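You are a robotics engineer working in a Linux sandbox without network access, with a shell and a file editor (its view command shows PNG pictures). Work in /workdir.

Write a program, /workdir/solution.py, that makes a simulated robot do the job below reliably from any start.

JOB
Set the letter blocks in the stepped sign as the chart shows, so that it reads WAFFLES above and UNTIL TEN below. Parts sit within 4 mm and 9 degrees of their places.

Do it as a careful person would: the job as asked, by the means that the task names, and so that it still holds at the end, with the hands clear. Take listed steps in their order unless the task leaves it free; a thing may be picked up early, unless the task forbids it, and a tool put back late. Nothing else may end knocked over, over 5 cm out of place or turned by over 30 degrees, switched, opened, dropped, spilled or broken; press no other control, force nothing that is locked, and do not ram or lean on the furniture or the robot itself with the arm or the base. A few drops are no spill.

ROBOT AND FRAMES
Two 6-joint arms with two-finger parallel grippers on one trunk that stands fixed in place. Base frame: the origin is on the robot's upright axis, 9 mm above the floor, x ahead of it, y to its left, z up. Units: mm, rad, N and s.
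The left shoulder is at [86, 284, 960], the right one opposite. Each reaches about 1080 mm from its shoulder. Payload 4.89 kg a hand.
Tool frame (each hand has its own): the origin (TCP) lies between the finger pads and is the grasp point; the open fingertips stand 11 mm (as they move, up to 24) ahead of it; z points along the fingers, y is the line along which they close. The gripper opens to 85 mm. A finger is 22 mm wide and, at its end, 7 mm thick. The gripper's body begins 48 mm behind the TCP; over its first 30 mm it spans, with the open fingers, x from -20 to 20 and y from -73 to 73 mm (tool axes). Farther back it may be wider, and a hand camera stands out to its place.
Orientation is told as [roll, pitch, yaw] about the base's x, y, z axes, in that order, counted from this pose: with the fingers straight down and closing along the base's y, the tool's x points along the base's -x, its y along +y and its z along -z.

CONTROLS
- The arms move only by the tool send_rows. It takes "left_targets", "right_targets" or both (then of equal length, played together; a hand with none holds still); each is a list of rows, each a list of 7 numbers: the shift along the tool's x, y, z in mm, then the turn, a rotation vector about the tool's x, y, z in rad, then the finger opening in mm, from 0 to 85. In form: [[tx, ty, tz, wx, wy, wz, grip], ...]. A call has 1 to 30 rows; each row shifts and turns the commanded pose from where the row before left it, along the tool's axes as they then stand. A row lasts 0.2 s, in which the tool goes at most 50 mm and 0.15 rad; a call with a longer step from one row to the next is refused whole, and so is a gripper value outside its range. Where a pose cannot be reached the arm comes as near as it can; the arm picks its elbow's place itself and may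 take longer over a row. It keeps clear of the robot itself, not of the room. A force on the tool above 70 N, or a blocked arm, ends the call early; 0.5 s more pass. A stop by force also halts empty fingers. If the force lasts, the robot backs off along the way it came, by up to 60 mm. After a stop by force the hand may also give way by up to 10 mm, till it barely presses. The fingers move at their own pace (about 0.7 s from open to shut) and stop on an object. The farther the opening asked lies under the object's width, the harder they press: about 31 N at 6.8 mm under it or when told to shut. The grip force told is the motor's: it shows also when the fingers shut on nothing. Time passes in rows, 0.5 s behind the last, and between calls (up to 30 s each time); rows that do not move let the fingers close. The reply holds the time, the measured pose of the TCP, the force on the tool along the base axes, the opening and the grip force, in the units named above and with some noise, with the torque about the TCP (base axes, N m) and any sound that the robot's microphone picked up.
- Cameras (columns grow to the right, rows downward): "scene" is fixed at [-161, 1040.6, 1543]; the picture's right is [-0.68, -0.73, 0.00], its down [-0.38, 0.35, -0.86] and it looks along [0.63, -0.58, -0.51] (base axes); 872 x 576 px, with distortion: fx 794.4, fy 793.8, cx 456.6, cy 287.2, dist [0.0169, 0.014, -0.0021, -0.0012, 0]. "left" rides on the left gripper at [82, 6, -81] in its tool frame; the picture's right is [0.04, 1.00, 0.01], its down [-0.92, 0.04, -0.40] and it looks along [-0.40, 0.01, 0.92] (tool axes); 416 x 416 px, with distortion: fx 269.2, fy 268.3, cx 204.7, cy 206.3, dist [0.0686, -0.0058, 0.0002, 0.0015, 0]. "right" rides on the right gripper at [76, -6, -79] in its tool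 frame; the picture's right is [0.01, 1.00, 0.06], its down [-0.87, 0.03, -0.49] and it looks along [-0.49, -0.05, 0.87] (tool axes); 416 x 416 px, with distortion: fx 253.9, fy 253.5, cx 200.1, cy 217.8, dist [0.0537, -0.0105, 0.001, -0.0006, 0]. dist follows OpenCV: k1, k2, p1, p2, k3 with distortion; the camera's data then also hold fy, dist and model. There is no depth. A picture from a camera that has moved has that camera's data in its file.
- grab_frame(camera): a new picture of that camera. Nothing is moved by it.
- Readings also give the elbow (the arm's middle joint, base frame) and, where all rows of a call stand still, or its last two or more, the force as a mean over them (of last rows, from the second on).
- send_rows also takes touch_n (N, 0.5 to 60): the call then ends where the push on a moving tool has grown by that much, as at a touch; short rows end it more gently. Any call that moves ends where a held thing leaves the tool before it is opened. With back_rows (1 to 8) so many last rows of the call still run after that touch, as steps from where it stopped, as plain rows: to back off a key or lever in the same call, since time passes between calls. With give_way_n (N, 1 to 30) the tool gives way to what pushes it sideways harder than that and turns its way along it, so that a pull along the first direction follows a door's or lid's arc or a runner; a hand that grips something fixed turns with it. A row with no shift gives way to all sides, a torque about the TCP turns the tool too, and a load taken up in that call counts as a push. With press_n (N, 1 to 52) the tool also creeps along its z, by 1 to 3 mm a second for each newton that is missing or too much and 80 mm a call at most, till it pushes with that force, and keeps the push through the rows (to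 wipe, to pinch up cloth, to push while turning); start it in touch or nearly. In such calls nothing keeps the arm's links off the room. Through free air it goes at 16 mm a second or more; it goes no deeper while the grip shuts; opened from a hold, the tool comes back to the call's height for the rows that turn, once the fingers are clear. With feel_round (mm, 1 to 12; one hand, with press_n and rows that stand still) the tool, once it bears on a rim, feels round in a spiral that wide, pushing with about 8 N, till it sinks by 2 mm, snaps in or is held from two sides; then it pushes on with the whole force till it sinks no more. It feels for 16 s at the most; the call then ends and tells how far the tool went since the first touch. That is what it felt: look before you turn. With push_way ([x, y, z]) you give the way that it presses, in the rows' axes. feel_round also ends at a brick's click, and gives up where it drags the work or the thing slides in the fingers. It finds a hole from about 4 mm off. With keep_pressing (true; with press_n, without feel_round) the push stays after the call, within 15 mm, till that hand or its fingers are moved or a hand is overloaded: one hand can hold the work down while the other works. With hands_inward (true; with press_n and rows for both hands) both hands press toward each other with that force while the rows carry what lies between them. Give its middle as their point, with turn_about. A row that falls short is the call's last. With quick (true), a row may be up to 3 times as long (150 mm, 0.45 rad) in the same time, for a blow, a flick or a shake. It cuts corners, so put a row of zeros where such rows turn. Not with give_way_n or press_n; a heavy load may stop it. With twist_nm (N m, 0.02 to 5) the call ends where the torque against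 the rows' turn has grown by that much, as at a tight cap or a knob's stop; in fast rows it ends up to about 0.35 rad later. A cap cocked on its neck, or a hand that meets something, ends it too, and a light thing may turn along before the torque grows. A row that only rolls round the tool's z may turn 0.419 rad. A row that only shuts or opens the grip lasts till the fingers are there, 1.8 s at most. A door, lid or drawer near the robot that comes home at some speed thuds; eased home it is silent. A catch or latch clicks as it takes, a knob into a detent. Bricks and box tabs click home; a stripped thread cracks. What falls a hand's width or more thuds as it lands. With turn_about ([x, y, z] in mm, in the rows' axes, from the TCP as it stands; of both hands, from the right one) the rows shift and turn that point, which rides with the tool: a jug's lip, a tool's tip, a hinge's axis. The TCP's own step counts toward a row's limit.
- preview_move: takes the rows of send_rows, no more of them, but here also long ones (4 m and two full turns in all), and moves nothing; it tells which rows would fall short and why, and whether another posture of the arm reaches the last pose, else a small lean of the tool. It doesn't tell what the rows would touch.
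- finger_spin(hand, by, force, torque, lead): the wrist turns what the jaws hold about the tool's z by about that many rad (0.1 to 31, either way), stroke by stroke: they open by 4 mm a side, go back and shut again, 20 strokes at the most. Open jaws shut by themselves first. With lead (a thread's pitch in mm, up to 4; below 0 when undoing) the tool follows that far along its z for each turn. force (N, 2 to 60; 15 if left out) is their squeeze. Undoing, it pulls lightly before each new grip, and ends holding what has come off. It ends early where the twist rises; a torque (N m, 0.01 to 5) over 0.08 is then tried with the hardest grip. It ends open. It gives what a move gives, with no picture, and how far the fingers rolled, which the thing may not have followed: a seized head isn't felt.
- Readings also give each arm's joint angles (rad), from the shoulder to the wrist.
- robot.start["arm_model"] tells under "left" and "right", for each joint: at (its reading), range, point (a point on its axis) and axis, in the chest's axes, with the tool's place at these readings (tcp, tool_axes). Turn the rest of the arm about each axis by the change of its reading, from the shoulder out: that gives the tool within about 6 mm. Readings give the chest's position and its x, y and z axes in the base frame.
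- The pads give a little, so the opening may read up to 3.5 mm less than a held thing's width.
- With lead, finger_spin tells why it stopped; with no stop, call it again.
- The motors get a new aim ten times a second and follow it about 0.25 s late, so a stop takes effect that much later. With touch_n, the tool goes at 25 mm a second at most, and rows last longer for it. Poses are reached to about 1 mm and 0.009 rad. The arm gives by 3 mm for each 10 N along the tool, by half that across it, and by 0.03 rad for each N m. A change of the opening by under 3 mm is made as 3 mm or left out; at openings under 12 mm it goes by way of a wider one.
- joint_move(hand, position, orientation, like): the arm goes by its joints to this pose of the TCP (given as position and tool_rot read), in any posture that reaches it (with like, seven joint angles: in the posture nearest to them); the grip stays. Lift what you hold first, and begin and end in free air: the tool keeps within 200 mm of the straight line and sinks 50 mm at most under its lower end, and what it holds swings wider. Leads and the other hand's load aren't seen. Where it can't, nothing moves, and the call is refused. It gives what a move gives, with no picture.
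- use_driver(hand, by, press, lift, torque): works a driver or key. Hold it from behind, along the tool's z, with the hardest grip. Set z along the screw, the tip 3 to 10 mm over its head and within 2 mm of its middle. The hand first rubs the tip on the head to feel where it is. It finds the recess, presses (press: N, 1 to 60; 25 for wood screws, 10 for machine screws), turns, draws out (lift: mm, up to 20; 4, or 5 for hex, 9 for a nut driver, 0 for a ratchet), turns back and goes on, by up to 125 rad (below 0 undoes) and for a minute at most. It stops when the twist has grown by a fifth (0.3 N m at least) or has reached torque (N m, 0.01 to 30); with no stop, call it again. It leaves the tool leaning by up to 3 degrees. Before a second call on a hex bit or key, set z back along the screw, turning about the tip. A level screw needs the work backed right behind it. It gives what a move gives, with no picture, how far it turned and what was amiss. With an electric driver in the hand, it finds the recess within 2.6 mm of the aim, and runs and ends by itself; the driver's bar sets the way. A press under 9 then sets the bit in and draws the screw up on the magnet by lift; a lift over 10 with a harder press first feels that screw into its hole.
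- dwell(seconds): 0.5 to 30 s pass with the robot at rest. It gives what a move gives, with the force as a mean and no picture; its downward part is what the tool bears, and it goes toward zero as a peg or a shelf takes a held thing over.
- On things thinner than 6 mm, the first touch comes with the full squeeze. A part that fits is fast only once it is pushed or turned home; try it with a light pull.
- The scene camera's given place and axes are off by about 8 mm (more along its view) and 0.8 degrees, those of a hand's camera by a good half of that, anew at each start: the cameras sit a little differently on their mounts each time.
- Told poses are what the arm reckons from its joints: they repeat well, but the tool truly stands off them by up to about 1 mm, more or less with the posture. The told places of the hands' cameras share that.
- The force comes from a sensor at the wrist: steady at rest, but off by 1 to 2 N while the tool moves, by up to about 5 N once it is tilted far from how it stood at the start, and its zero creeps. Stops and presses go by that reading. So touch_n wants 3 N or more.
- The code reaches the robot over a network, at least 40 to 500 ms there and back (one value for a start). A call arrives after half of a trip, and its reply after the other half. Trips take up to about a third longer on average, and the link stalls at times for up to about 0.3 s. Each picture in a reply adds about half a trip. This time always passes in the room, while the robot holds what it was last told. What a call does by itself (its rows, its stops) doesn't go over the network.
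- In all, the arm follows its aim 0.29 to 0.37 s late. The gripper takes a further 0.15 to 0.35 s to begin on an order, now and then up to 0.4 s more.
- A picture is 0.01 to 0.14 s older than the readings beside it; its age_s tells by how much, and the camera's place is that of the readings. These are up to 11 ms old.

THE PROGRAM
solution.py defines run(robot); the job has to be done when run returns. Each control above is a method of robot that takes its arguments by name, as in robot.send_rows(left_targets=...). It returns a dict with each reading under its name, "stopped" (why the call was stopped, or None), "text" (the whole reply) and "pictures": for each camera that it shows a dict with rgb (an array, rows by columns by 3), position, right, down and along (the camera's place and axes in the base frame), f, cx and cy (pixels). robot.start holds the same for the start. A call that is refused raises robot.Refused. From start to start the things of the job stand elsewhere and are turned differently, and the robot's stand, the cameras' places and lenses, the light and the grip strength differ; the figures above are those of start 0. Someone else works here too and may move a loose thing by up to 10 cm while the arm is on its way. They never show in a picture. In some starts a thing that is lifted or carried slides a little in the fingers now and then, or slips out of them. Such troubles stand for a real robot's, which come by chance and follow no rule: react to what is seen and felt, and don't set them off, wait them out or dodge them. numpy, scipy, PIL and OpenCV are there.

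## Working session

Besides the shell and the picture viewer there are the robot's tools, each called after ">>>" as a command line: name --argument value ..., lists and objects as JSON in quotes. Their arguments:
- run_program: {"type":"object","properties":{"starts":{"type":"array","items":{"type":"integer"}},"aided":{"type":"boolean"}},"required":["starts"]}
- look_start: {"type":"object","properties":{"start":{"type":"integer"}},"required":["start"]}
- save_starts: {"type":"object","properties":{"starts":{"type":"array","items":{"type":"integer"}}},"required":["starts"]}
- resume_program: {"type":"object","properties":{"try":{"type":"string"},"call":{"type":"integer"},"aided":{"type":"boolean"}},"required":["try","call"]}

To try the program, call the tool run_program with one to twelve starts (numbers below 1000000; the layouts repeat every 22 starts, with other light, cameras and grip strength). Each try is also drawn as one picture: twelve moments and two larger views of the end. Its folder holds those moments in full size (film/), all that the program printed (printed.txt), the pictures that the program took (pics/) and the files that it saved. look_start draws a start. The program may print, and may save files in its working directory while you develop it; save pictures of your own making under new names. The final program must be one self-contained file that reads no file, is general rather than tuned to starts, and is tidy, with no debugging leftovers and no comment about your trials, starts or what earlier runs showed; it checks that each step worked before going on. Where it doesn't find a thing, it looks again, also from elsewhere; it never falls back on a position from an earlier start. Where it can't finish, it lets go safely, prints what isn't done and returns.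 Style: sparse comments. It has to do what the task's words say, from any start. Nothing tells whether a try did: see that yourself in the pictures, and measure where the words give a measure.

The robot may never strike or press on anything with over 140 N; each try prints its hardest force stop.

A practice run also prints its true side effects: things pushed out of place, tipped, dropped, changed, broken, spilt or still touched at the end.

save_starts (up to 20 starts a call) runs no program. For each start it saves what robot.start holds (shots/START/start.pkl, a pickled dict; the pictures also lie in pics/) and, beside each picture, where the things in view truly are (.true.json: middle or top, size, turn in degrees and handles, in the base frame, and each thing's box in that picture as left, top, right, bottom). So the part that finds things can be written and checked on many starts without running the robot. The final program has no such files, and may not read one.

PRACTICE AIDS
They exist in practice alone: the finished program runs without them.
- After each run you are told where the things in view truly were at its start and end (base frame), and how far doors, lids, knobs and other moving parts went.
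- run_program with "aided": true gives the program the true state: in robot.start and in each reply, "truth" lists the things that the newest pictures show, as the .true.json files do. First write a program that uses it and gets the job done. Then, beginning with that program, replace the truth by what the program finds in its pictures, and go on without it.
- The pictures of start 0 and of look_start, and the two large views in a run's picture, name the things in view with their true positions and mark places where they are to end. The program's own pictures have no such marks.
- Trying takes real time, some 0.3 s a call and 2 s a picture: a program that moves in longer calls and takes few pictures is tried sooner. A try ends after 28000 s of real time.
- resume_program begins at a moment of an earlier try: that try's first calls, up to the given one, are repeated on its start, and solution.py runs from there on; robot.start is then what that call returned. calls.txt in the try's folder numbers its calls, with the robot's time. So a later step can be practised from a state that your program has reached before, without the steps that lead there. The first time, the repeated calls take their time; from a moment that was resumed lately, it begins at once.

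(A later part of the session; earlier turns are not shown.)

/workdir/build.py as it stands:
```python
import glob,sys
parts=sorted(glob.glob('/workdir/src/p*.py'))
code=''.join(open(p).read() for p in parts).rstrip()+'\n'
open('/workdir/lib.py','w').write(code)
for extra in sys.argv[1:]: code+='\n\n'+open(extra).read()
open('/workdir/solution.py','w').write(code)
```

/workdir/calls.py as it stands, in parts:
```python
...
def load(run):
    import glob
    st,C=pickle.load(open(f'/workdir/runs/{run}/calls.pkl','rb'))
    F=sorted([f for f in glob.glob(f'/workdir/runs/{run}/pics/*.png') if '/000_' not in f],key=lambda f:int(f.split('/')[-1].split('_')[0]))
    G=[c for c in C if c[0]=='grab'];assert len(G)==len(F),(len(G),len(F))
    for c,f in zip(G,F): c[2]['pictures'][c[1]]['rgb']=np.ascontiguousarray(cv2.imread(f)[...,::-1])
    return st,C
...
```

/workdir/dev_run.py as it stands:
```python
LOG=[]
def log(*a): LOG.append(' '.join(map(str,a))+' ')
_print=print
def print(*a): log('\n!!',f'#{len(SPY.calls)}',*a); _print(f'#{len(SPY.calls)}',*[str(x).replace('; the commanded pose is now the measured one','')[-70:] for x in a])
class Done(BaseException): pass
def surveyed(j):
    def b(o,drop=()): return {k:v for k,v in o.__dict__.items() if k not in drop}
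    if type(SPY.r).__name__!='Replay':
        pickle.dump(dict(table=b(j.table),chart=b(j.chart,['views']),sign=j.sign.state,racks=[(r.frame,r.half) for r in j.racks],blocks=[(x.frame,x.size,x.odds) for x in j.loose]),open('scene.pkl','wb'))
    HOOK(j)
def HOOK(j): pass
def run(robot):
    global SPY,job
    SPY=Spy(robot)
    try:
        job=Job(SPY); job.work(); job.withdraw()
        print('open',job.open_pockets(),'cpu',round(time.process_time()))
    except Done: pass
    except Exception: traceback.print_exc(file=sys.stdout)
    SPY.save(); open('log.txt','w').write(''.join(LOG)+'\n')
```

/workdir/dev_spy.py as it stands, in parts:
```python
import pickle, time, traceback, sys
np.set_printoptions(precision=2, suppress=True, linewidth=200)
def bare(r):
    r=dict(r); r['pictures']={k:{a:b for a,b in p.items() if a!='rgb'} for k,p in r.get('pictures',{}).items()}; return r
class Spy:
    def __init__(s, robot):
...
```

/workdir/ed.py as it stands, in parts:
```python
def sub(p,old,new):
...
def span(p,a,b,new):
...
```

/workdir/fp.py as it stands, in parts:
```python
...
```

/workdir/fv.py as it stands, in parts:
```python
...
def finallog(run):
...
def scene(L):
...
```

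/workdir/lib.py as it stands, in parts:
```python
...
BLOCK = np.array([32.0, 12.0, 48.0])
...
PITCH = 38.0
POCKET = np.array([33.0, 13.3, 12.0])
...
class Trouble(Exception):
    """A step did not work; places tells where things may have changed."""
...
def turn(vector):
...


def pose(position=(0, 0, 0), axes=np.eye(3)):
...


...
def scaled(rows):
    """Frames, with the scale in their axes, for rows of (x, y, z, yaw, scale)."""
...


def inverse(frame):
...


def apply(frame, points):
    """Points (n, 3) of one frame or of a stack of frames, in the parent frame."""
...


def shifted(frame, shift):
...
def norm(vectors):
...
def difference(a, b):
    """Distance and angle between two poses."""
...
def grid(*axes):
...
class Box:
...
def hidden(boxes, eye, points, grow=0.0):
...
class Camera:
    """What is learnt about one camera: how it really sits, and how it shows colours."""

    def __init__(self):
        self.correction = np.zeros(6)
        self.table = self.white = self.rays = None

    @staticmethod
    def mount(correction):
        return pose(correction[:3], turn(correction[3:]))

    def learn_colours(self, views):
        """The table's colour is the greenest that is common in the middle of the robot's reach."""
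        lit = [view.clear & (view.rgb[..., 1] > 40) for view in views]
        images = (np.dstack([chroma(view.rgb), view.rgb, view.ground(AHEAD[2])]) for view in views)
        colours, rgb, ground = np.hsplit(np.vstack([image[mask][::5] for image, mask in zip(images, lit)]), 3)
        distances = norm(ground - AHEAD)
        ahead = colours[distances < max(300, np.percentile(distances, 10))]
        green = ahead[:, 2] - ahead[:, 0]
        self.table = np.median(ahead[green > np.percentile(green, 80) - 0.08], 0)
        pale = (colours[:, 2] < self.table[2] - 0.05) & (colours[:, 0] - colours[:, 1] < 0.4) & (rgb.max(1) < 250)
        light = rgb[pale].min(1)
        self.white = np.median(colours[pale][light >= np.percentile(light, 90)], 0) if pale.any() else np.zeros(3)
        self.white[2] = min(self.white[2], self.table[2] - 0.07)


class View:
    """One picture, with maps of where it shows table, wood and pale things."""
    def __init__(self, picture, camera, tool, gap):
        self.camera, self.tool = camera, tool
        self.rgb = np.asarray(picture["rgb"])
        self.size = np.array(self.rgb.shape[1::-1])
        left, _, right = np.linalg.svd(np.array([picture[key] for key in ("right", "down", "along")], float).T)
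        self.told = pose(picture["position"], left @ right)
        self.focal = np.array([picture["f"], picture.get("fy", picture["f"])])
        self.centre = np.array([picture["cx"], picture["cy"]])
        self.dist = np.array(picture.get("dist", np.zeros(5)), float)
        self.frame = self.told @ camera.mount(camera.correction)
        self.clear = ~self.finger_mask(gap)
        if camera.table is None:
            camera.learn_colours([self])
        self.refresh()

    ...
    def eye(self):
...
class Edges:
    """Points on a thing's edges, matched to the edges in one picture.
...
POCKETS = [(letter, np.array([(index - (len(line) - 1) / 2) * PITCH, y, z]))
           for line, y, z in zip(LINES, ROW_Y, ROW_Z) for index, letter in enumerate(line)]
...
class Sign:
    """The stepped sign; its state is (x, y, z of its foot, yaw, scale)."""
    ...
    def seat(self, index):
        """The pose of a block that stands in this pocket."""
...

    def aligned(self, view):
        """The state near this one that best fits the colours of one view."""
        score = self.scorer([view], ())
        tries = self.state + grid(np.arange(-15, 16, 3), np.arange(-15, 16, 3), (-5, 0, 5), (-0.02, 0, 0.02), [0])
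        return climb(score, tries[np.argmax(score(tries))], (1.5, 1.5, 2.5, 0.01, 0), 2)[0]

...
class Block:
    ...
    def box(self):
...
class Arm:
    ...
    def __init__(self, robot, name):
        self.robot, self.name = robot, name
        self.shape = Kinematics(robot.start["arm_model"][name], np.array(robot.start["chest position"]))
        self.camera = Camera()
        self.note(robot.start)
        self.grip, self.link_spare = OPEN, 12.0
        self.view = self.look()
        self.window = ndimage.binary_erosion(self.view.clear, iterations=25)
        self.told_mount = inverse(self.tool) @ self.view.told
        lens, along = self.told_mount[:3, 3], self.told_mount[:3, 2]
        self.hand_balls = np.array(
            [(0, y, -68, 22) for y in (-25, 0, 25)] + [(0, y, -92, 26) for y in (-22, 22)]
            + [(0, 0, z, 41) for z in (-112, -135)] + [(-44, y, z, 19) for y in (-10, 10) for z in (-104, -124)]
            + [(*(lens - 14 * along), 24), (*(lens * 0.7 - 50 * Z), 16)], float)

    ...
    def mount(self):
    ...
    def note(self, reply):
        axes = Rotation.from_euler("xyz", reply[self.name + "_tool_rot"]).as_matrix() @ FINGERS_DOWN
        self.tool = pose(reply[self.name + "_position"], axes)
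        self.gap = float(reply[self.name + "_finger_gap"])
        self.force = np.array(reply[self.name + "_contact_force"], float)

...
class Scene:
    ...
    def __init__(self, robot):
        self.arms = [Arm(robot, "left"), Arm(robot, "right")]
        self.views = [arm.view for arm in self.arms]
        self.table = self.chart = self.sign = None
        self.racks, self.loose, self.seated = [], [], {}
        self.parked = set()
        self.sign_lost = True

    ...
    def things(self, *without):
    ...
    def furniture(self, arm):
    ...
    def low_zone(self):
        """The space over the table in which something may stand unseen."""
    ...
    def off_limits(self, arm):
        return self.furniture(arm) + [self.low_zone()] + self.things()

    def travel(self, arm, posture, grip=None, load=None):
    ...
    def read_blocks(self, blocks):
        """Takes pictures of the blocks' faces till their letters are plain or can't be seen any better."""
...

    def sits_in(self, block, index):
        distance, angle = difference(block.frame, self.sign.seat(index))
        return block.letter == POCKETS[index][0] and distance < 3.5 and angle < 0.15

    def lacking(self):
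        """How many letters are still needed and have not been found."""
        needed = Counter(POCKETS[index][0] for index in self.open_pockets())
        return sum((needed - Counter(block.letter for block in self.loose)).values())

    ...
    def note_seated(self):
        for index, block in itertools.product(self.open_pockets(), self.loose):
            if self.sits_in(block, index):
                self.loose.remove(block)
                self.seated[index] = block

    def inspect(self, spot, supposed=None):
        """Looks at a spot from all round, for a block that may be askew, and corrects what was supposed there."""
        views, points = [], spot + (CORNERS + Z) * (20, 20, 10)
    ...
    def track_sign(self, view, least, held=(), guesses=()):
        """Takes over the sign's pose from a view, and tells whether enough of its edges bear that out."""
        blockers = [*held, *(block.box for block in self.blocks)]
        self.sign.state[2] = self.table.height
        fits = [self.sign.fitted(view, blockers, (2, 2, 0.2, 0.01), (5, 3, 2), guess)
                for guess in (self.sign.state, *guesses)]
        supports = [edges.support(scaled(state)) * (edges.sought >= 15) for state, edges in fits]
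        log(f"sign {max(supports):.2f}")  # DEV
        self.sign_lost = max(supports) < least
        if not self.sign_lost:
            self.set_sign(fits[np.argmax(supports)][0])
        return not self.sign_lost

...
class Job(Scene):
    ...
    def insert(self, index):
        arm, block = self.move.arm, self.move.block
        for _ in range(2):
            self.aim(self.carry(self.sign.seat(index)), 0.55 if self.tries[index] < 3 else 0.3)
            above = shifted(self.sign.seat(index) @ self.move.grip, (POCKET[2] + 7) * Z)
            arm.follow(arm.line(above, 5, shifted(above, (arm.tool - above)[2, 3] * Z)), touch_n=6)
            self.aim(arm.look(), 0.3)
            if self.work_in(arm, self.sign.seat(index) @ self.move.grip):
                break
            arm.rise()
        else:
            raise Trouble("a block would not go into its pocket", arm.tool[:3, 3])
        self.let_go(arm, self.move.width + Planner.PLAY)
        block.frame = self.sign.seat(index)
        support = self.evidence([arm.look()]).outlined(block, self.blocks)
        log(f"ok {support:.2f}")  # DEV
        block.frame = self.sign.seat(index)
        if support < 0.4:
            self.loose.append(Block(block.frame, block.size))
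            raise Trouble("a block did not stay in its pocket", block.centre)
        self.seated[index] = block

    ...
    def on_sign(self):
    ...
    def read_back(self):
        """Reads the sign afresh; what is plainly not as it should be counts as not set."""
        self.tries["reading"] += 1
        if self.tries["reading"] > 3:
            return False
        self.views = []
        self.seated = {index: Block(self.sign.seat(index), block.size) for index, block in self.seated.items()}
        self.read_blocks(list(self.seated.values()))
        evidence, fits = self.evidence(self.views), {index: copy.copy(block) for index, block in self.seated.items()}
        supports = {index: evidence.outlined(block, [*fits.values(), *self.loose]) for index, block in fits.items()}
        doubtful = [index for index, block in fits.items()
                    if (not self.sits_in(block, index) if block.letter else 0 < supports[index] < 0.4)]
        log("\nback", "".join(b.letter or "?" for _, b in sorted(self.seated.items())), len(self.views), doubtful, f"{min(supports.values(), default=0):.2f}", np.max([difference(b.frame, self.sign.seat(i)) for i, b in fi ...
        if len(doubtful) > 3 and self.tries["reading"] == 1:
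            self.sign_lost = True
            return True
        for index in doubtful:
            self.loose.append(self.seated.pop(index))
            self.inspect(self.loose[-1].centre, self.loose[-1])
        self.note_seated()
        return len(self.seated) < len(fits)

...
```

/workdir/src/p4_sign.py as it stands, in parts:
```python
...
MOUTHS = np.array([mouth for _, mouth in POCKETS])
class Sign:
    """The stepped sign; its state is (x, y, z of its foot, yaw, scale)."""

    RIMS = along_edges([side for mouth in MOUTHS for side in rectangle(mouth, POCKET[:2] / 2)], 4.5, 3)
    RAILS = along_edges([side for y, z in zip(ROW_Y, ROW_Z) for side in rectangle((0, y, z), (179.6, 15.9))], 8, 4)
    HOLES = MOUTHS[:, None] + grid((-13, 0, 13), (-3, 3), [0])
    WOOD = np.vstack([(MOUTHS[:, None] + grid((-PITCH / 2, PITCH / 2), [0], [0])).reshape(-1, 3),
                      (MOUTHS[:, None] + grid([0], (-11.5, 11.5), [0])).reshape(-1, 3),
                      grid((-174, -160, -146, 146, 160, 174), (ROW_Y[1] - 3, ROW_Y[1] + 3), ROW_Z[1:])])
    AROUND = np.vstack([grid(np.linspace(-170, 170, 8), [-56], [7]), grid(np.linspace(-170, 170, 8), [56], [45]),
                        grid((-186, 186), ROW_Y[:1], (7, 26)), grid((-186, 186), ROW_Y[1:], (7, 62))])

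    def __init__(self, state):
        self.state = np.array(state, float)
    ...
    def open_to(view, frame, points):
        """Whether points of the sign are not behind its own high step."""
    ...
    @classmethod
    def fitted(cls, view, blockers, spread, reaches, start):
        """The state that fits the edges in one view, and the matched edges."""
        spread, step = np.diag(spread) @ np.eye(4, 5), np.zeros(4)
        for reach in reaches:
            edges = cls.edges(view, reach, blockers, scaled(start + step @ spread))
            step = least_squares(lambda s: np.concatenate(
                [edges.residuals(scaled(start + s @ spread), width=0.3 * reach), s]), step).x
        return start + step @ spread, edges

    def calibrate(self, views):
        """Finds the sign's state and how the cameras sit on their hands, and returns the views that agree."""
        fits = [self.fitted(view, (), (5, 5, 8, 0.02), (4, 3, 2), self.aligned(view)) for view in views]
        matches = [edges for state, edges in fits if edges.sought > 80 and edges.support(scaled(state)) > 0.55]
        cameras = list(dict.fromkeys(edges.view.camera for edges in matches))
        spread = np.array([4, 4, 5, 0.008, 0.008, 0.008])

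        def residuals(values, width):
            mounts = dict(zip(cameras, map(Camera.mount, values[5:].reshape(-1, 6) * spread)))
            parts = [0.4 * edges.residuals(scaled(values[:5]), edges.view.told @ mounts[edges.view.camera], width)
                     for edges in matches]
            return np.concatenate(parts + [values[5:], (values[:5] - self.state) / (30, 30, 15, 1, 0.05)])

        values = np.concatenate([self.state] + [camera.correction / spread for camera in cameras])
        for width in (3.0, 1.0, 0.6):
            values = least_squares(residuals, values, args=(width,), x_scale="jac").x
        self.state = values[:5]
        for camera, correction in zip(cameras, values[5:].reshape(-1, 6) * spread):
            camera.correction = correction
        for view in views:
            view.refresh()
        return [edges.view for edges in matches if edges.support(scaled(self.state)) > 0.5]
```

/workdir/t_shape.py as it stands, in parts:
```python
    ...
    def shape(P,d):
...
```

View /workdir/tmp/m.png

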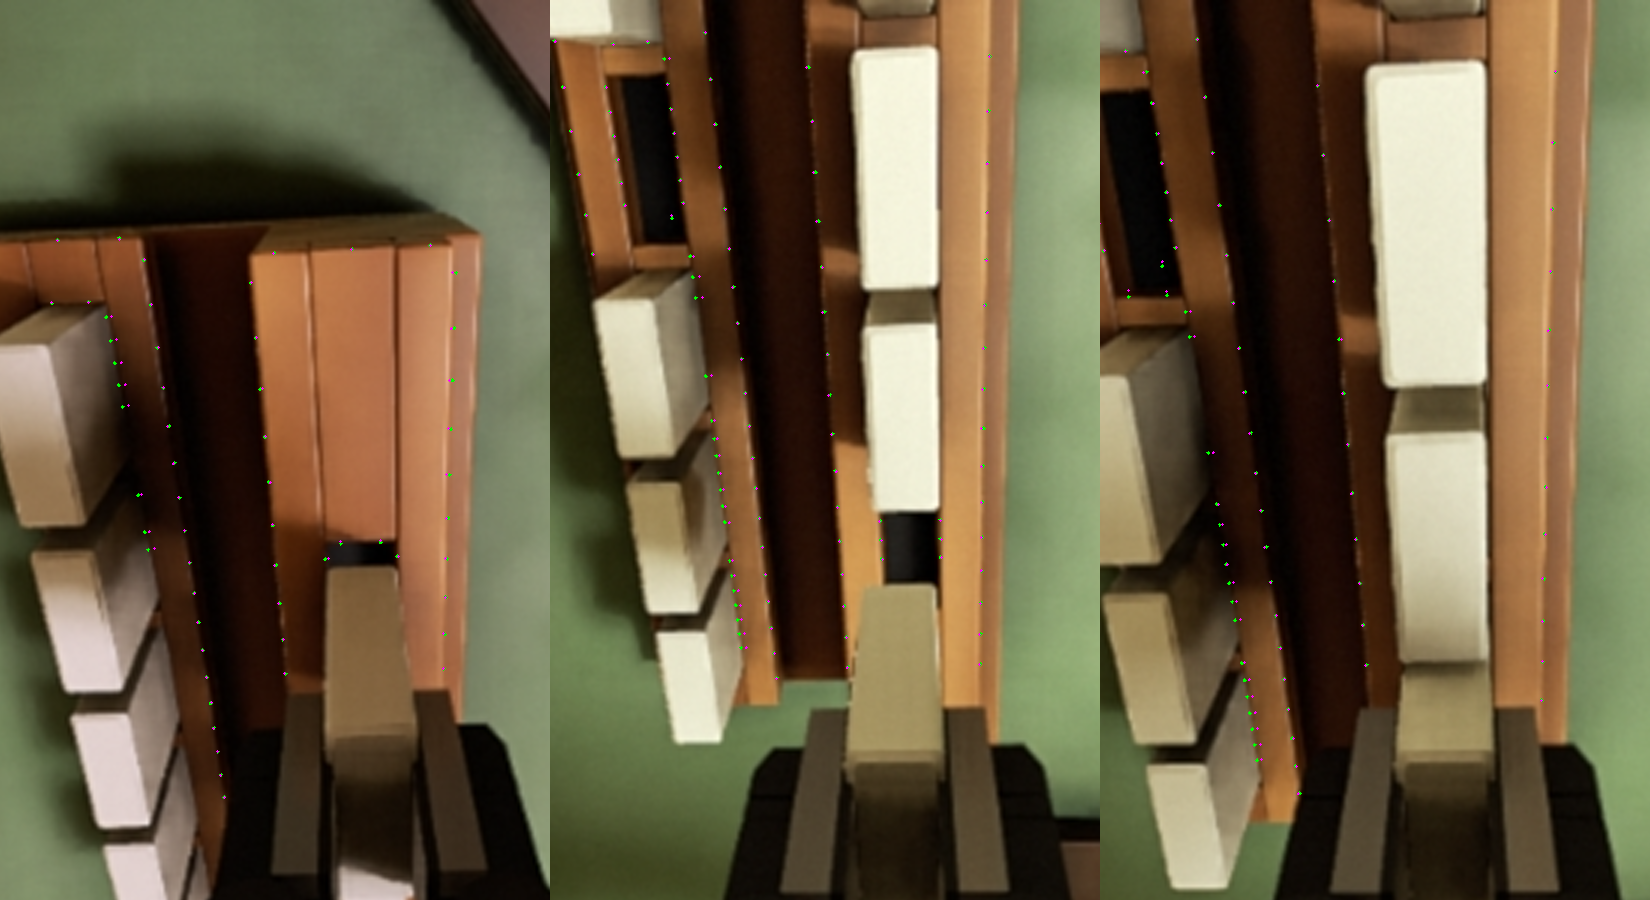

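```bash
cd /workdir && grep -n "correction\|\.mount\|shoulder\b" src/*.py | grep -v "^src/p1" | cut -c1-150; cat > e8.py <<'E'
from ed import *
sub('p2_view','''    """What is learnt about one camera: how it really sits, and how it shows colours."""

    def __init__(self):
        self.correction = np.zeros(6)
''','''    """What is learnt about one camera: where it really is, and how it shows colours.

    The correction holds its shift and turn on the hand, and how far the whole hand stands off its told place.
    """

    SPREAD = np.array([3.5, 3.5, 6, 0.007, 0.007, 0.007, 1, 1, 1])

    def __init__(self):
        self.correction = np.zeros(9)
''')
sub('p2_view','''        return pose(correction[:3], turn(correction[3:]))
''','''        return pose(correction[:3], turn(correction[3:6]))

    @classmethod
    def corrected(cls, told, correction):
        return shifted(told @ cls.mount(correction), correction[6:])
''')
sub('p2_view','''        self.frame = self.told @ camera.mount(camera.correction)
        self.clear''','''        self.frame = camera.corrected(self.told, camera.correction)
        self.clear''')
sub('p2_view','self.frame = self.told @ camera.mount(camera.correction)','self.frame = camera.corrected(self.told, camera.correction)')
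sub('p4_sign','''"""Finds the sign's state and how the cameras sit on their hands, and''','''"""Finds the sign's state and the cameras' corrections, and''')
sub('p4_sign','''        spread = np.array([4, 4, 5, 0.008, 0.008, 0.008])

        def residuals(values, width):
            mounts = dict(zip(cameras, map(Camera.mount, values[5:].reshape(-1, 6) * spread)))
            parts = [0.4 * edges.residuals(scaled(values[:5]), edges.view.told @ mounts[edges.view.camera], width)
                     for edges in matches]
''','''
        def corrections(values):
            return dict(zip(cameras, values[5:].reshape(-1, 9) * Camera.SPREAD))

        def residuals(values, width):
            frames = [Camera.corrected(edges.view.told, corrections(values)[edges.view.camera]) for edges in matches]
            parts = [0.4 * edges.residuals(scaled(values[:5]), frame, width) for edges, frame in zip(matches, frames)]
''')
sub('p4_sign','camera.correction / spread','camera.correction / Camera.SPREAD')
sub('p4_sign','in zip(cameras, values[5:].reshape(-1, 6) * spread):','in corrections(values).items():')
sub('p6_arm','''        self.camera = Camera()
''','''        self.camera, self.told_shoulder = Camera(), self.shape.shoulder
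''')
sub('p6_arm','''        self.tool = pose(reply[self.name + "_position"], axes)
''','''        self.tool = pose(reply[self.name + "_position"] + self.camera.correction[6:], axes)
        self.shape.shoulder = self.told_shoulder + self.camera.correction[6:]
''')
# seated blocks as landmarks
sub('p4_sign','''    HOLES = MOUTHS''','''    BLOCK_ENDS = MOUTHS[:, None] + grid((-15.6, 15.6), (-3.5, -1.2, 1.2, 3.5), [BLOCK[2] - POCKET[2] - 0.4])
    HOLES = MOUTHS''')
span('p4_sign','''    def fitted(cls''','''    def calibrate''','''    def fitted(cls, view, spread, reaches, start, blockers=(), filled=()):
        """The state that fits the edges in one view, with those of the blocks in its pockets, and its own edges."""
        spread, step = np.diag(spread) @ np.eye(4, 5), np.zeros(4)
        ends = cls.BLOCK_ENDS[list(filled)].reshape(-1, 3)
        cores = [Box(box.frame, box.half - 2) for box in blockers]
        ends = ends[~hidden(cores, view.eye, apply(scaled(start), ends), 1) & cls.open_to(view, scaled(start), ends)]

        def residuals(step, matches, width):
            frame = scaled(start + step @ spread)
            return np.concatenate([edges.residuals(frame, width=width) for edges in matches] + [step])

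        for reach in reaches:
            frame = scaled(start + step @ spread)
            matches = cls.edges(view, reach, blockers, frame), Edges(view, frame, ends, Y, reach + 2)
            step = least_squares(residuals, step, args=(matches, 0.3 * reach)).x
        return start + step @ spread, matches[0]

''')
sub('p4_sign','self.fitted(view, (), (5, 5, 8, 0.02)','self.fitted(view, (5, 5, 8, 0.02)')
sub('p7_job','self.sign.fitted(view, blockers, (2, 2, 0.2, 0.01), (5, 3, 2), guess)','self.sign.fitted(view, (2, 2, 0.2, 0.01), (5, 3, 2), guess, blockers, self.seated)')
E
cat ed.py; python3 e8.py && python3 build.py dev_spy.py dev_run.py && grep -n -A3 "def calibrate" src/p4_sign.py
```

```text
src/p2_view.py:14:        self.correction = np.zeros(6)
src/p2_view.py:18:    def mount(correction):
src/p2_view.py:19:        return pose(correction[:3], turn(correction[3:]))
src/p2_view.py:48:        self.frame = self.told @ camera.mount(camera.correction)
src/p2_view.py:56:        spare = 1.0 if self.camera.correction.any() else 7.0
src/p2_view.py:67:        self.frame = self.told @ camera.mount(camera.correction)
src/p4_sign.py:152:            mounts = dict(zip(cameras, map(Camera.mount, values[5:].reshape(-1, 6) * spread)))
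src/p4_sign.py:157:        values = np.concatenate([self.state] + [camera.correction / spread for camera in cameras])
src/p4_sign.py:161:        for camera, correction in zip(cameras, values[5:].reshape(-1, 6) * spread):
src/p4_sign.py:162:            camera.correction = correction
src/p6_arm.py:26:        return self.told_mount @ self.camera.mount(self.camera.correction)
src/p6_arm.py:154:        tools = cameras @ inverse(self.mount)
src/p7_job.py:30:        other, side = self.other(arm), np.sign(arm.shape.shoulder[1])
src/p7_job.py:92:            wrist[2] = arm.shape.shoulder[2] + rise
src/p7_job.py:141:        for arm in sorted(self.arms, key=lambda arm: norm(arm.shape.shoulder - self.sign.state[:3])):
src/p7_job.py:220:        keep = np.min([norm((spots - arm.shape.shoulder)[:, :2]) for arm in self.arms], 0) < 1130
src/p7_job.py:227:        reach = np.min([norm(self.sign.mouths() - arm.shape.shoulder) for arm in self.arms], 0)
src/p8_set.py:16:        reach = np.array([norm((spots - arm.shape.shoulder)[:, :2]) for arm in self.arms])
def sub(p,old,new):
    p='/workdir/src/'+p+'.py';s=open(p).read();assert s.count(old)==1,(p,s.count(old),old);open(p,'w').write(s.replace(old,new))
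def span(p,a,b,new):
    p='/workdir/src/'+p+'.py';s=open(p).read();assert s.count(a)==1,(p,s.count(a),a);i=s.index(a);j=s.index(b,i+len(a)) if b else len(s);open(p,'w').write(s[:i]+new+s[j:])
153:    def calibrate(self, views):
154-        """Finds the sign's state and the cameras' corrections, and returns the views that agree."""
155-        fits = [self.fitted(view, (5, 5, 8, 0.02), (4, 3, 2), self.aligned(view)) for view in views]
156-        matches = [edges for state, edges in fits if edges.sought > 80 and edges.support(scaled(state)) > 0.55]
```

```bash
cd /workdir && cat > t_trk3.py <<'E'
from fv import *
from lib import *
import sys
lib.log=lambda *a:None
for run in sys.argv[1:]:
    L=finallog(run);C,table,chart,s=scene(L);S=Sign(s.state);half=BLOCK*s.scale/2
    t=[t for t in json.load(open(f"shots/{run.split('start')[1]}/pics/000_scene.true.json")) if 'sign' in t['name']][0]
    st={0:s.state.copy(),1:s.state.copy()};seated=[];E={0:[],1:[]}
    for a,b in zip(L[16:],L[17:]):
        d=a['tool'][:3,3]-b['tool'][:3,3]
        if not(b['sends']<=2 and a['cam']==b['cam'] and 35<d[2]<52 and norm(d[:2])<20 and difference(a['tool'],b['tool'])[1]<.03): continue
        c=apply(b['tool'],[[0,0,14]])[0]-34*Z;ds=[norm(S.seat(i)[:3,3]-c) for i in range(16)];idx=int(np.argmin(ds))
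        if min(ds)>16 or idx in seated: continue
        for l,h in((a,19*Z+d),(b,19*Z)):
            v=View(l['pic'],C[l['cam']],shifted(l['tool'],C[l['cam']].correction[6:]),10.)
            for k in st:
                T=Sign(st[k]);bl=[Box(T.seat(i),half) for i in seated]+[Box(shifted(S.seat(idx),h),half)];st[k][2]=S.state[2]
                st[k],e=s.fitted(v,(2,2,.2,.01),(5,3,2),st[k],bl,seated*k)
                if l is b: E[k].append((inverse(S.seat(idx))@Sign(st[k]).seat(idx))[:2,3])
        seated.append(idx)
    print(run,(s.state[:3]-[*t['centre'][:2],t['foot_top_z'][0]]).round(1),len(seated),'old',np.std(E[0],0).round(2),np.abs(E[0]).max(0).round(1),'new',np.std(E[1],0).round(2),np.abs(E[1]).max(0).round(1),np.array(E[1])[:,0].round(1))
E
(python3 t_trk3.py 027_start200{0,1,2,3} 028_start2004 & python3 t_trk3.py 028_start200{5,6,7,8,9}; wait) 2>&1 | tail -20
```

```text
Traceback (most recent call last):
  File "/workdir/t_trk3.py", line 7, in <module>
    t=[t for t in json.load(open(f"shots/{run.split('start')[1]}/pics/000_scene.true.json")) if 'sign' in t['name']][0]
                                                                                                          ~^^^^^^^^
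TypeError: string indices must be integers, not 'str'
Traceback (most recent call last):
  File "/workdir/t_trk3.py", line 7, in <module>
    t=[t for t in json.load(open(f"shots/{run.split('start')[1]}/pics/000_scene.true.json")) if 'sign' in t['name']][0]
                                                                                                          ~^^^^^^^^
TypeError: string indices must be integers, not 'str'
```

```bash
cd /workdir && head -c 200 shots/2000/pics/000_scene.true.json; echo; sed -i "s/true.json\")) if/true.json\"))['things'] if/" t_trk3.py; export OMP_NUM_THREADS=1; (python3 t_trk3.py 027_start200{0,1,2,3} 028_start2004 & python3 t_trk3.py 028_start200{5,6,7,8,9}; wait) 2>&1 | tail -20
```

```text
{"time_s": 0.0, "things": [{"name": "stepped sign", "centre": [923.0, 188.0, 762.0], "size": [332.0, 92.0, 57.0], "yaw": 118.0, "tilt": 0, "foot_top_z": [734.0, 791.0], "box": [324, 211, 441, 336]}, {
027_start2000 [ 0.3 -0.4  0. ] 15 old [0.33 0.29] [0.7 0.6] new [0.35 0.29] [0.7 0.6] [ 0.5  0.2  0.7  0.5  0.7 -0.5  0.3  0.2 -0.1 -0.1 -0.4  0.5  0.2  0.1 -0.2]
027_start2001 [-0.1 -0.4  0.6] 15 old [0.13 0.36] [0.4 0.9] new [0.14 0.36] [0.4 0.9] [ 0.  -0.2 -0.2 -0.2  0.  -0.1 -0.1 -0.4 -0.3 -0.3 -0.   0.1 -0.3 -0.2 -0.3]
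027_start2002 [-0.1  0.5 -0. ] 15 old [0.27 0.38] [0.8 0.7] new [0.25 0.38] [1.  0.7] [-0.3 -0.4 -0.5 -0.1 -0.6 -0.7 -0.6 -1.  -0.4 -0.7 -0.2 -0.6 -0.7 -0.3 -0.1]
027_start2003 [-0.8  0.2  0.2] 15 old [0.21 0.25] [0.8 0.6] new [0.21 0.25] [0.8 0.6] [-0.8 -0.8 -0.8 -0.3 -0.5 -0.4 -0.5 -0.6 -0.6 -0.7 -0.5 -0.2 -0.3 -0.1 -0.4]
028_start2004 [0.4 1.  0.7] 15 old [0.52 0.14] [1.1 0.3] new [0.55 0.14] [1.2 0.3] [ 0.4  0.4  0.1  0.8  1.  -0.1  1.2 -0.7 -0.2  0.2  0.2 -0.2  1.  -0.2  1.1]
028_start2005 [-0.5  0.3 -1. ] 15 old [0.18 0.21] [0.3 0.4] new [0.21 0.21] [0.4 0.4] [ 0.1  0.2  0.1  0.2  0.1 -0.  -0.4 -0.3  0.   0.2  0.1  0.  -0.2 -0.4 -0.3]
028_start2006 [ 0.5  0.2 -0.5] 15 old [0.19 0.29] [0.4 0.8] new [0.17 0.27] [0.4 0.7] [-0.3 -0.1  0.   0.3  0.3  0.1  0.4  0.2  0.1  0.   0.3  0.2  0.1 -0.1  0.1]
028_start2007 [-0.2 -0.7 -0. ] 15 old [0.34 0.43] [0.8 0.8] new [0.32 0.41] [0.8 0.7] [-0.8 -0.4 -0.5 -0.  -0.1  0.2  0.3  0.2 -0.4 -0.6  0.   0.1  0.2  0.1 -0.2]
028_start2008 [-0.2  0.2  0.1] 15 old [0.17 0.32] [0.4 0.8] new [0.15 0.33] [0.4 0.8] [ 0.   0.1  0.   0.4  0.2  0.3  0.1 -0.  -0.1  0.1  0.4  0.4  0.3  0.2  0.3]
028_start2009 [ 1.1 -0.1 -0.2] 15 old [0.43 0.46] [1.3 1.3] new [0.36 0.46] [0.8 1.3] [-0.3 -0.2 -0.3 -0.2  0.1  0.1  0.5 -0.5 -0.7 -0.7 -0.7 -0.3  0.1 -0.8 -0.5]
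```

```bash
cd /workdir && cat > e9.py <<'E'
from ed import *
sub('p7_job','''        self.parked = set()
''','''        self.parked, self.used_pockets = set(), set()
''')
sub('p7_job','''        return self.furniture(arm) + [self.low_zone()] + self.things()
''','''        pockets = [Box(self.sign.seat(index), BLOCK * self.sign.scale / 2) for index in self.used_pockets]
        return self.furniture(arm) + [self.low_zone()] + self.things() + pockets
''')
span('p7_job','    def sits_in','    def lacking','''    def sits_in(self, block, index):
        """Whether a block is rightly set in a pocket; an unread one passes where the right one was put."""
        distance, angle = difference(block.frame, self.sign.seat(index))
        if not block.letter:
            return distance < POCKET[2] / 2 and block.upright and index in self.used_pockets
        return distance < POCKET[2] / 2 and angle < 0.25 and block.letter == POCKETS[index][0]

''')
sub('p7_job','''            if self.sits_in(block, index):
''','''            if index not in self.seated and self.sits_in(block, index):
''')
sub('p7_job','''                self.seated[index] = block

''','''                self.seated[index] = block
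                self.used_pockets.add(index)

''')
sub('p8_set','''            self.loose.remove(block)
            raise Trouble("a block is not where''','''            self.loose.remove(block)
            self.shunned.append(block.box)
            raise Trouble("a block is not where''')
sub('p8_set','''            raise Trouble("a block would not go into its pocket", arm.tool[:3, 3])
''','''            raise Trouble("a block would not go into its pocket", arm.tool[:3, 3])
        self.used_pockets.add(index)
''')
E
python3 e9.py && python3 build.py dev_spy.py dev_run.py
sed -e 's/T=Sign(st\[k\]);/st[k]=st[k] if l is b else S.state+np.r_[S.frame[:3,0]*3*(-1)**idx,0,0];T=Sign(st[k]);/' -e 's/,np.array(E\[1\])\[:,0\].round(1)//' t_trk3.py > t_trk4.py; export OMP_NUM_THREADS=1; (python3 t_trk4.py 027_start200{0,1,2,3} 028_start2004 & python3 t_trk4.py 028_start200{5,6,7,8,9}; wait) 2>&1 | tail -20; python3 t_back2.py 028_start2009 676 700;  python3 t_back2.py 028_start2004 375 392
```

```text
027_start2000 [ 0.3 -0.4  0. ] 15 old [0.33 0.29] [0.7 0.6] new [0.35 0.29] [0.7 0.6]
027_start2001 [-0.1 -0.4  0.6] 15 old [1.21 0.36] [4.7 0.9] new [0.14 0.36] [0.4 0.9]
027_start2002 [-0.1  0.5 -0. ] 15 old [0.26 0.38] [0.9 0.7] new [0.25 0.38] [1.  0.7]
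027_start2003 [-0.8  0.2  0.2] 15 old [1.18 0.25] [3.1 0.6] new [0.85 0.25] [2.8 0.6]
028_start2004 [0.4 1.  0.7] 15 old [1.63 0.14] [4.6 0.3] new [1.6  0.14] [4.8 0.3]
028_start2005 [-0.5  0.3 -1. ] 15 old [0.18 0.21] [0.3 0.4] new [0.21 0.21] [0.4 0.4]
028_start2006 [ 0.5  0.2 -0.5] 15 old [1.13 0.29] [4.4 0.8] new [0.17 0.28] [0.4 0.7]
028_start2007 [-0.2 -0.7 -0. ] 15 old [1.54 0.43] [4.9 0.8] new [0.32 0.41] [0.8 0.7]
028_start2008 [-0.2  0.2  0.1] 15 old [0.17 0.32] [0.4 0.8] new [0.15 0.33] [0.4 0.8]
028_start2009 [ 1.1 -0.1 -0.2] 15 old [1.02 0.46] [3.3 1.4] new [1.35 0.46] [5.  1.4]
[803.123 260.948 740.784 183.462  96.215] [ 1.671 -0.117 -5.344 -0.002 -0.013  0.003  0.566 -0.751 -0.222] [ 1.319  3.134  4.331  0.004  0.004  0.004 -0.566  0.752  0.222]
[(676, 'l'), (678, 'l'), (680, 'l'), (682, 'l'), (684, 'l'), (686, 'l'), (689, 'l'), (691, 'l'), (693, 'l'), (695, 'l'), (697, 'l'), (699, 'l')]
?????????AFF??? ????????WAFF??? ????????WAFF??? ???I????WAFF??? ?NTIL???WAFF??? UNTIL???WAFFL?? UNTIL???WAFFL?? UNTIL???WAFFL?? UNTIL???WAFFL?? UNTIL???WAFFL?? UNTIL???WAFFL?? UNTIL???WAFFL?? 
U 0.77 1.4 0.01| N 0.71 1.5 0.02| T 0.74 1.1 0.00| I 0.66 1.5 0.00| L 0.67 1.3 0.01| None 0.75 1.2 0.01| None 0.60 1.0 0.01| None 0.64 1.5 0.04| W 0.73 1.5 0.00| A 0.67 1.1 0.02| F 0.67 0.9 0.00| F 0.44 1.1 0.02| L 0.76 1.1 0.01| None 0.73 0.8 0.01| None 0.91 2.0 0.01|
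[889.432  14.975 732.678  87.256  96.52 ] [-1.981 -0.454 -5.107  0.003  0.009  0.001 -0.123 -0.474  0.037] [ 3.671  0.09   3.625  0.004 -0.001  0.004  0.124  0.474 -0.037]
[(375, 'l'), (378, 'r'), (381, 'r'), (383, 'r'), (385, 'r'), (388, 'l'), (390, 'l')]
??????????????? ???IL?????F???? UNTILT??WAFF??? UNTILT??WAFF??? UNTILTENWAFF?ES UNTILTENWAFF?ES UNTILTENWAFF?ES 
U 0.86 0.5 0.01| N 0.90 0.7 0.03| T 0.94 0.2 0.02| I 0.95 0.5 0.01| L 0.82 0.9 0.01| T 0.86 0.7 0.00| E 0.81 0.7 0.00| N 0.83 0.9 0.01| W 0.90 0.2 0.00| A 0.92 0.5 0.02| F 0.90 0.2 0.02| F 0.75 0.3 0.01| None 0.75 0.9 0.00| E 0.84 0.5 0.00| S 0.78 0.4 0.01|
```

```bash
cd /workdir && python3 - <<'E'
from fv import *
L=finallog('028_start2007')
print([(l['call'],l['cam'][0],l['sends']) for l in L[30:]])
E
```

```text
[(71, 'r', 1), (73, 'r', 1), (76, 'l', 2), (80, 'r', 3), (83, 'l', 2), (88, 'l', 4), (90, 'l', 1), (94, 'l', 3), (96, 'l', 1), (101, 'l', 4), (103, 'l', 1), (107, 'l', 3), (110, 'r', 2), (115, 'r', 4), (117, 'r', 1), (121, 'r', 3), (123, 'r', 1), (129, 'r', 5), (133, 'r', 3), (135, 'r', 1), (140, 'r', 4), (142, 'r', 1), (146, 'r', 3), (149, 'r', 2), (155, 'r', 5), (157, 'r', 1), (161, 'r', 3), (165, 'l', 3), (170, 'l', 4), (174, 'l', 3), (177, 'r', 2), (182, 'r', 4), (184, 'r', 1), (188, 'r', 3), (190, 'r', 1), (195, 'r', 4), (197, 'r', 1), (201, 'r', 3), (204, 'r', 2), (210, 'r', 5), (212, 'r', 1), (216, 'r', 3), (218, 'r', 1), (223, 'r', 4), (225, 'r', 1), (229, 'r', 3), (231, 'r', 1), (236, 'r', 4), (238, 'r', 1), (242, 'r', 3), (244, 'r', 1), (249, 'r', 4), (251, 'r', 1), (255, 'r', 3), (257, 'r', 1), (262, 'r', 4), (264, 'r', 1), (268, 'r', 3), (270, 'r', 1), (275, 'r', 4), (277, 'r', 1), (281, 'r', 3), (283, 'r', 1), (288, 'r', 4), (292, 'r', 3), (294, 'r', 1), (296, 'r', 1), (301, 'r', 4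), (303, 'r', 1), (307, 'r', 3), (310, 'l', 2), (316, 'l', 5), (319, 'l', 2), (323, 'l', 3), (325, 'l', 1), (328, 'r', 2), (330, 'r', 1), (332, 'r', 1), (334, 'r', 1), (336, 'r', 1), (338, 'r', 1), (343, 'r', 4), (345, 'r', 1), (349, 'r', 3), (351, 'r', 1), (353, 'r', 1), (355, 'r', 1), (357, 'r', 1), (359, 'r', 1), (361, 'r', 1), (364, 'r', 2), (366, 'r', 1), (368, 'r', 1), (370, 'r', 1), (372, 'r', 1)]
```

```bash
cd /workdir && cat > e10.py <<'E'
from ed import *
sub('p4_sign','''
        def residuals(step, matches, width):
            frame = scaled(start + step''','''        ways, falling = np.sign(np.sin(-2 * np.pi * ends[:, :1] / PITCH)) * Y, np.ones(len(ends), bool)

        def residuals(step, matches, width):
            frame = scaled(start + step''')
sub('p4_sign','Edges(view, frame, ends, Y, reach + 2)','Edges(view, frame, ends, ways, 3 * reach - 3, falling)')
E
python3 e10.py && python3 build.py dev_spy.py dev_run.py; export OMP_NUM_THREADS=1; (python3 t_trk4.py 027_start200{0,1,2,3} 028_start2004 & python3 t_trk4.py 028_start200{5,6,7,8,9}; wait) 2>&1 | tail -20; python3 fp.py 028_start2007 310,316,319,323
```

```text
027_start2000 [ 0.3 -0.4  0. ] 15 old [0.33 0.29] [0.7 0.6] new [0.36 0.28] [0.7 0.6]
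027_start2001 [-0.1 -0.4  0.6] 15 old [1.21 0.36] [4.7 0.9] new [0.14 0.36] [0.4 0.9]
027_start2002 [-0.1  0.5 -0. ] 15 old [0.26 0.38] [0.9 0.7] new [0.25 0.38] [1.  0.7]
027_start2003 [-0.8  0.2  0.2] 15 old [1.18 0.25] [3.1 0.6] new [0.85 0.26] [2.8 0.6]
028_start2004 [0.4 1.  0.7] 15 old [1.63 0.14] [4.6 0.3] new [0.55 0.14] [1.2 0.3]
028_start2005 [-0.5  0.3 -1. ] 15 old [0.18 0.21] [0.3 0.4] new [0.21 0.21] [0.4 0.4]
028_start2006 [ 0.5  0.2 -0.5] 15 old [1.13 0.29] [4.4 0.8] new [0.17 0.28] [0.3 0.7]
028_start2007 [-0.2 -0.7 -0. ] 15 old [1.54 0.43] [4.9 0.8] new [0.32 0.41] [0.8 0.7]
028_start2008 [-0.2  0.2  0.1] 15 old [0.17 0.32] [0.4 0.8] new [0.15 0.33] [0.4 0.8]
028_start2009 [ 1.1 -0.1 -0.2] 15 old [1.02 0.46] [3.3 1.4] new [0.36 0.46] [0.9 1.4]
4
```

View /workdir/tmp/m.png

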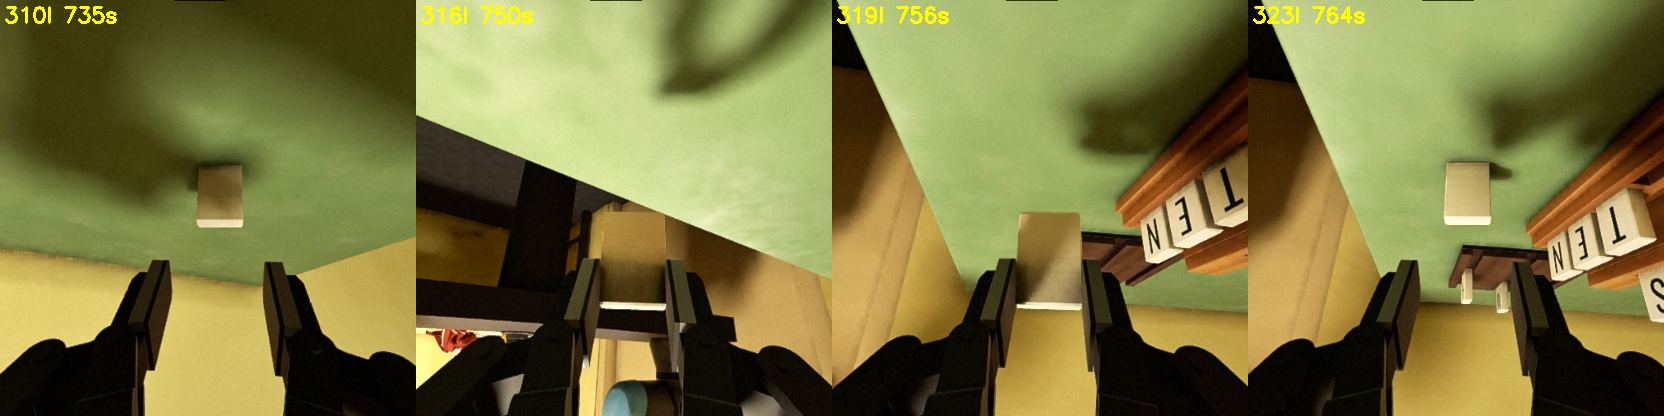

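```bash
cd /workdir && cat > e11.py <<'E'
from ed import *
sub('p4_sign','BLOCK_ENDS = MOUTHS[:, None] + grid(','BLOCK_ENDS = grid(')
span('p4_sign','''    def fitted(cls''','''    def calibrate''','''    def fitted(cls, view, spread, reaches, start, blockers=(), filled=()):
        """The state that fits the edges in one view, with those of the blocks in its pockets, and its own edges."""
        spread, step = np.diag(spread) @ np.eye(4, 5), np.zeros(4)

        def residuals(step, matches, width):
            frame = scaled(start + step @ spread)
            return np.concatenate([edges.residuals(frame, width=width) for edges in matches] + [step])

        for reach in reaches:
            frame = scaled(start + step @ spread)
            own, ends = cls.edges(view, reach, blockers, frame), cls.ends(view, 3 * reach - 3, blockers, frame, filled)
            step = least_squares(residuals, step, args=((own, ends), 0.3 * reach)).x
        return start + step @ spread, own

''')
sub('p4_sign','''    def aligned(self''','''    @classmethod
    def ends(cls, view, reach, blockers, frame, filled):
        """Matches the short upper edges of the blocks in the filled pockets."""
        points = (MOUTHS[list(filled), None] + cls.BLOCK_ENDS).reshape(-1, 3)
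        ways = np.tile(-np.sign(cls.BLOCK_ENDS[:, :1]) * Y, (len(filled), 1))
        cores = [Box(box.frame, box.half - 2) for box in blockers]
        keep = cls.open_to(view, frame, points)
        return Edges(view, frame, points[keep], ways[keep], reach, np.ones(keep.sum(), bool), cores)

    def aligned(self''')
sub('p8_set','''            self.inspect(self.loose[-1].centre, self.loose[-1])
''','''            self.inspect(self.loose[-1].centre, self.loose[-1])
        self.read_blocks(self.on_sign())
''')
E
python3 e11.py && python3 build.py dev_spy.py dev_run.py; python3 t_trk4.py 028_start2004
```

```text
028_start2004 [0.4 1.  0.7] 15 old [1.62 0.14] [4.6 0.3] new [0.55 0.14] [1.2 0.3]
```

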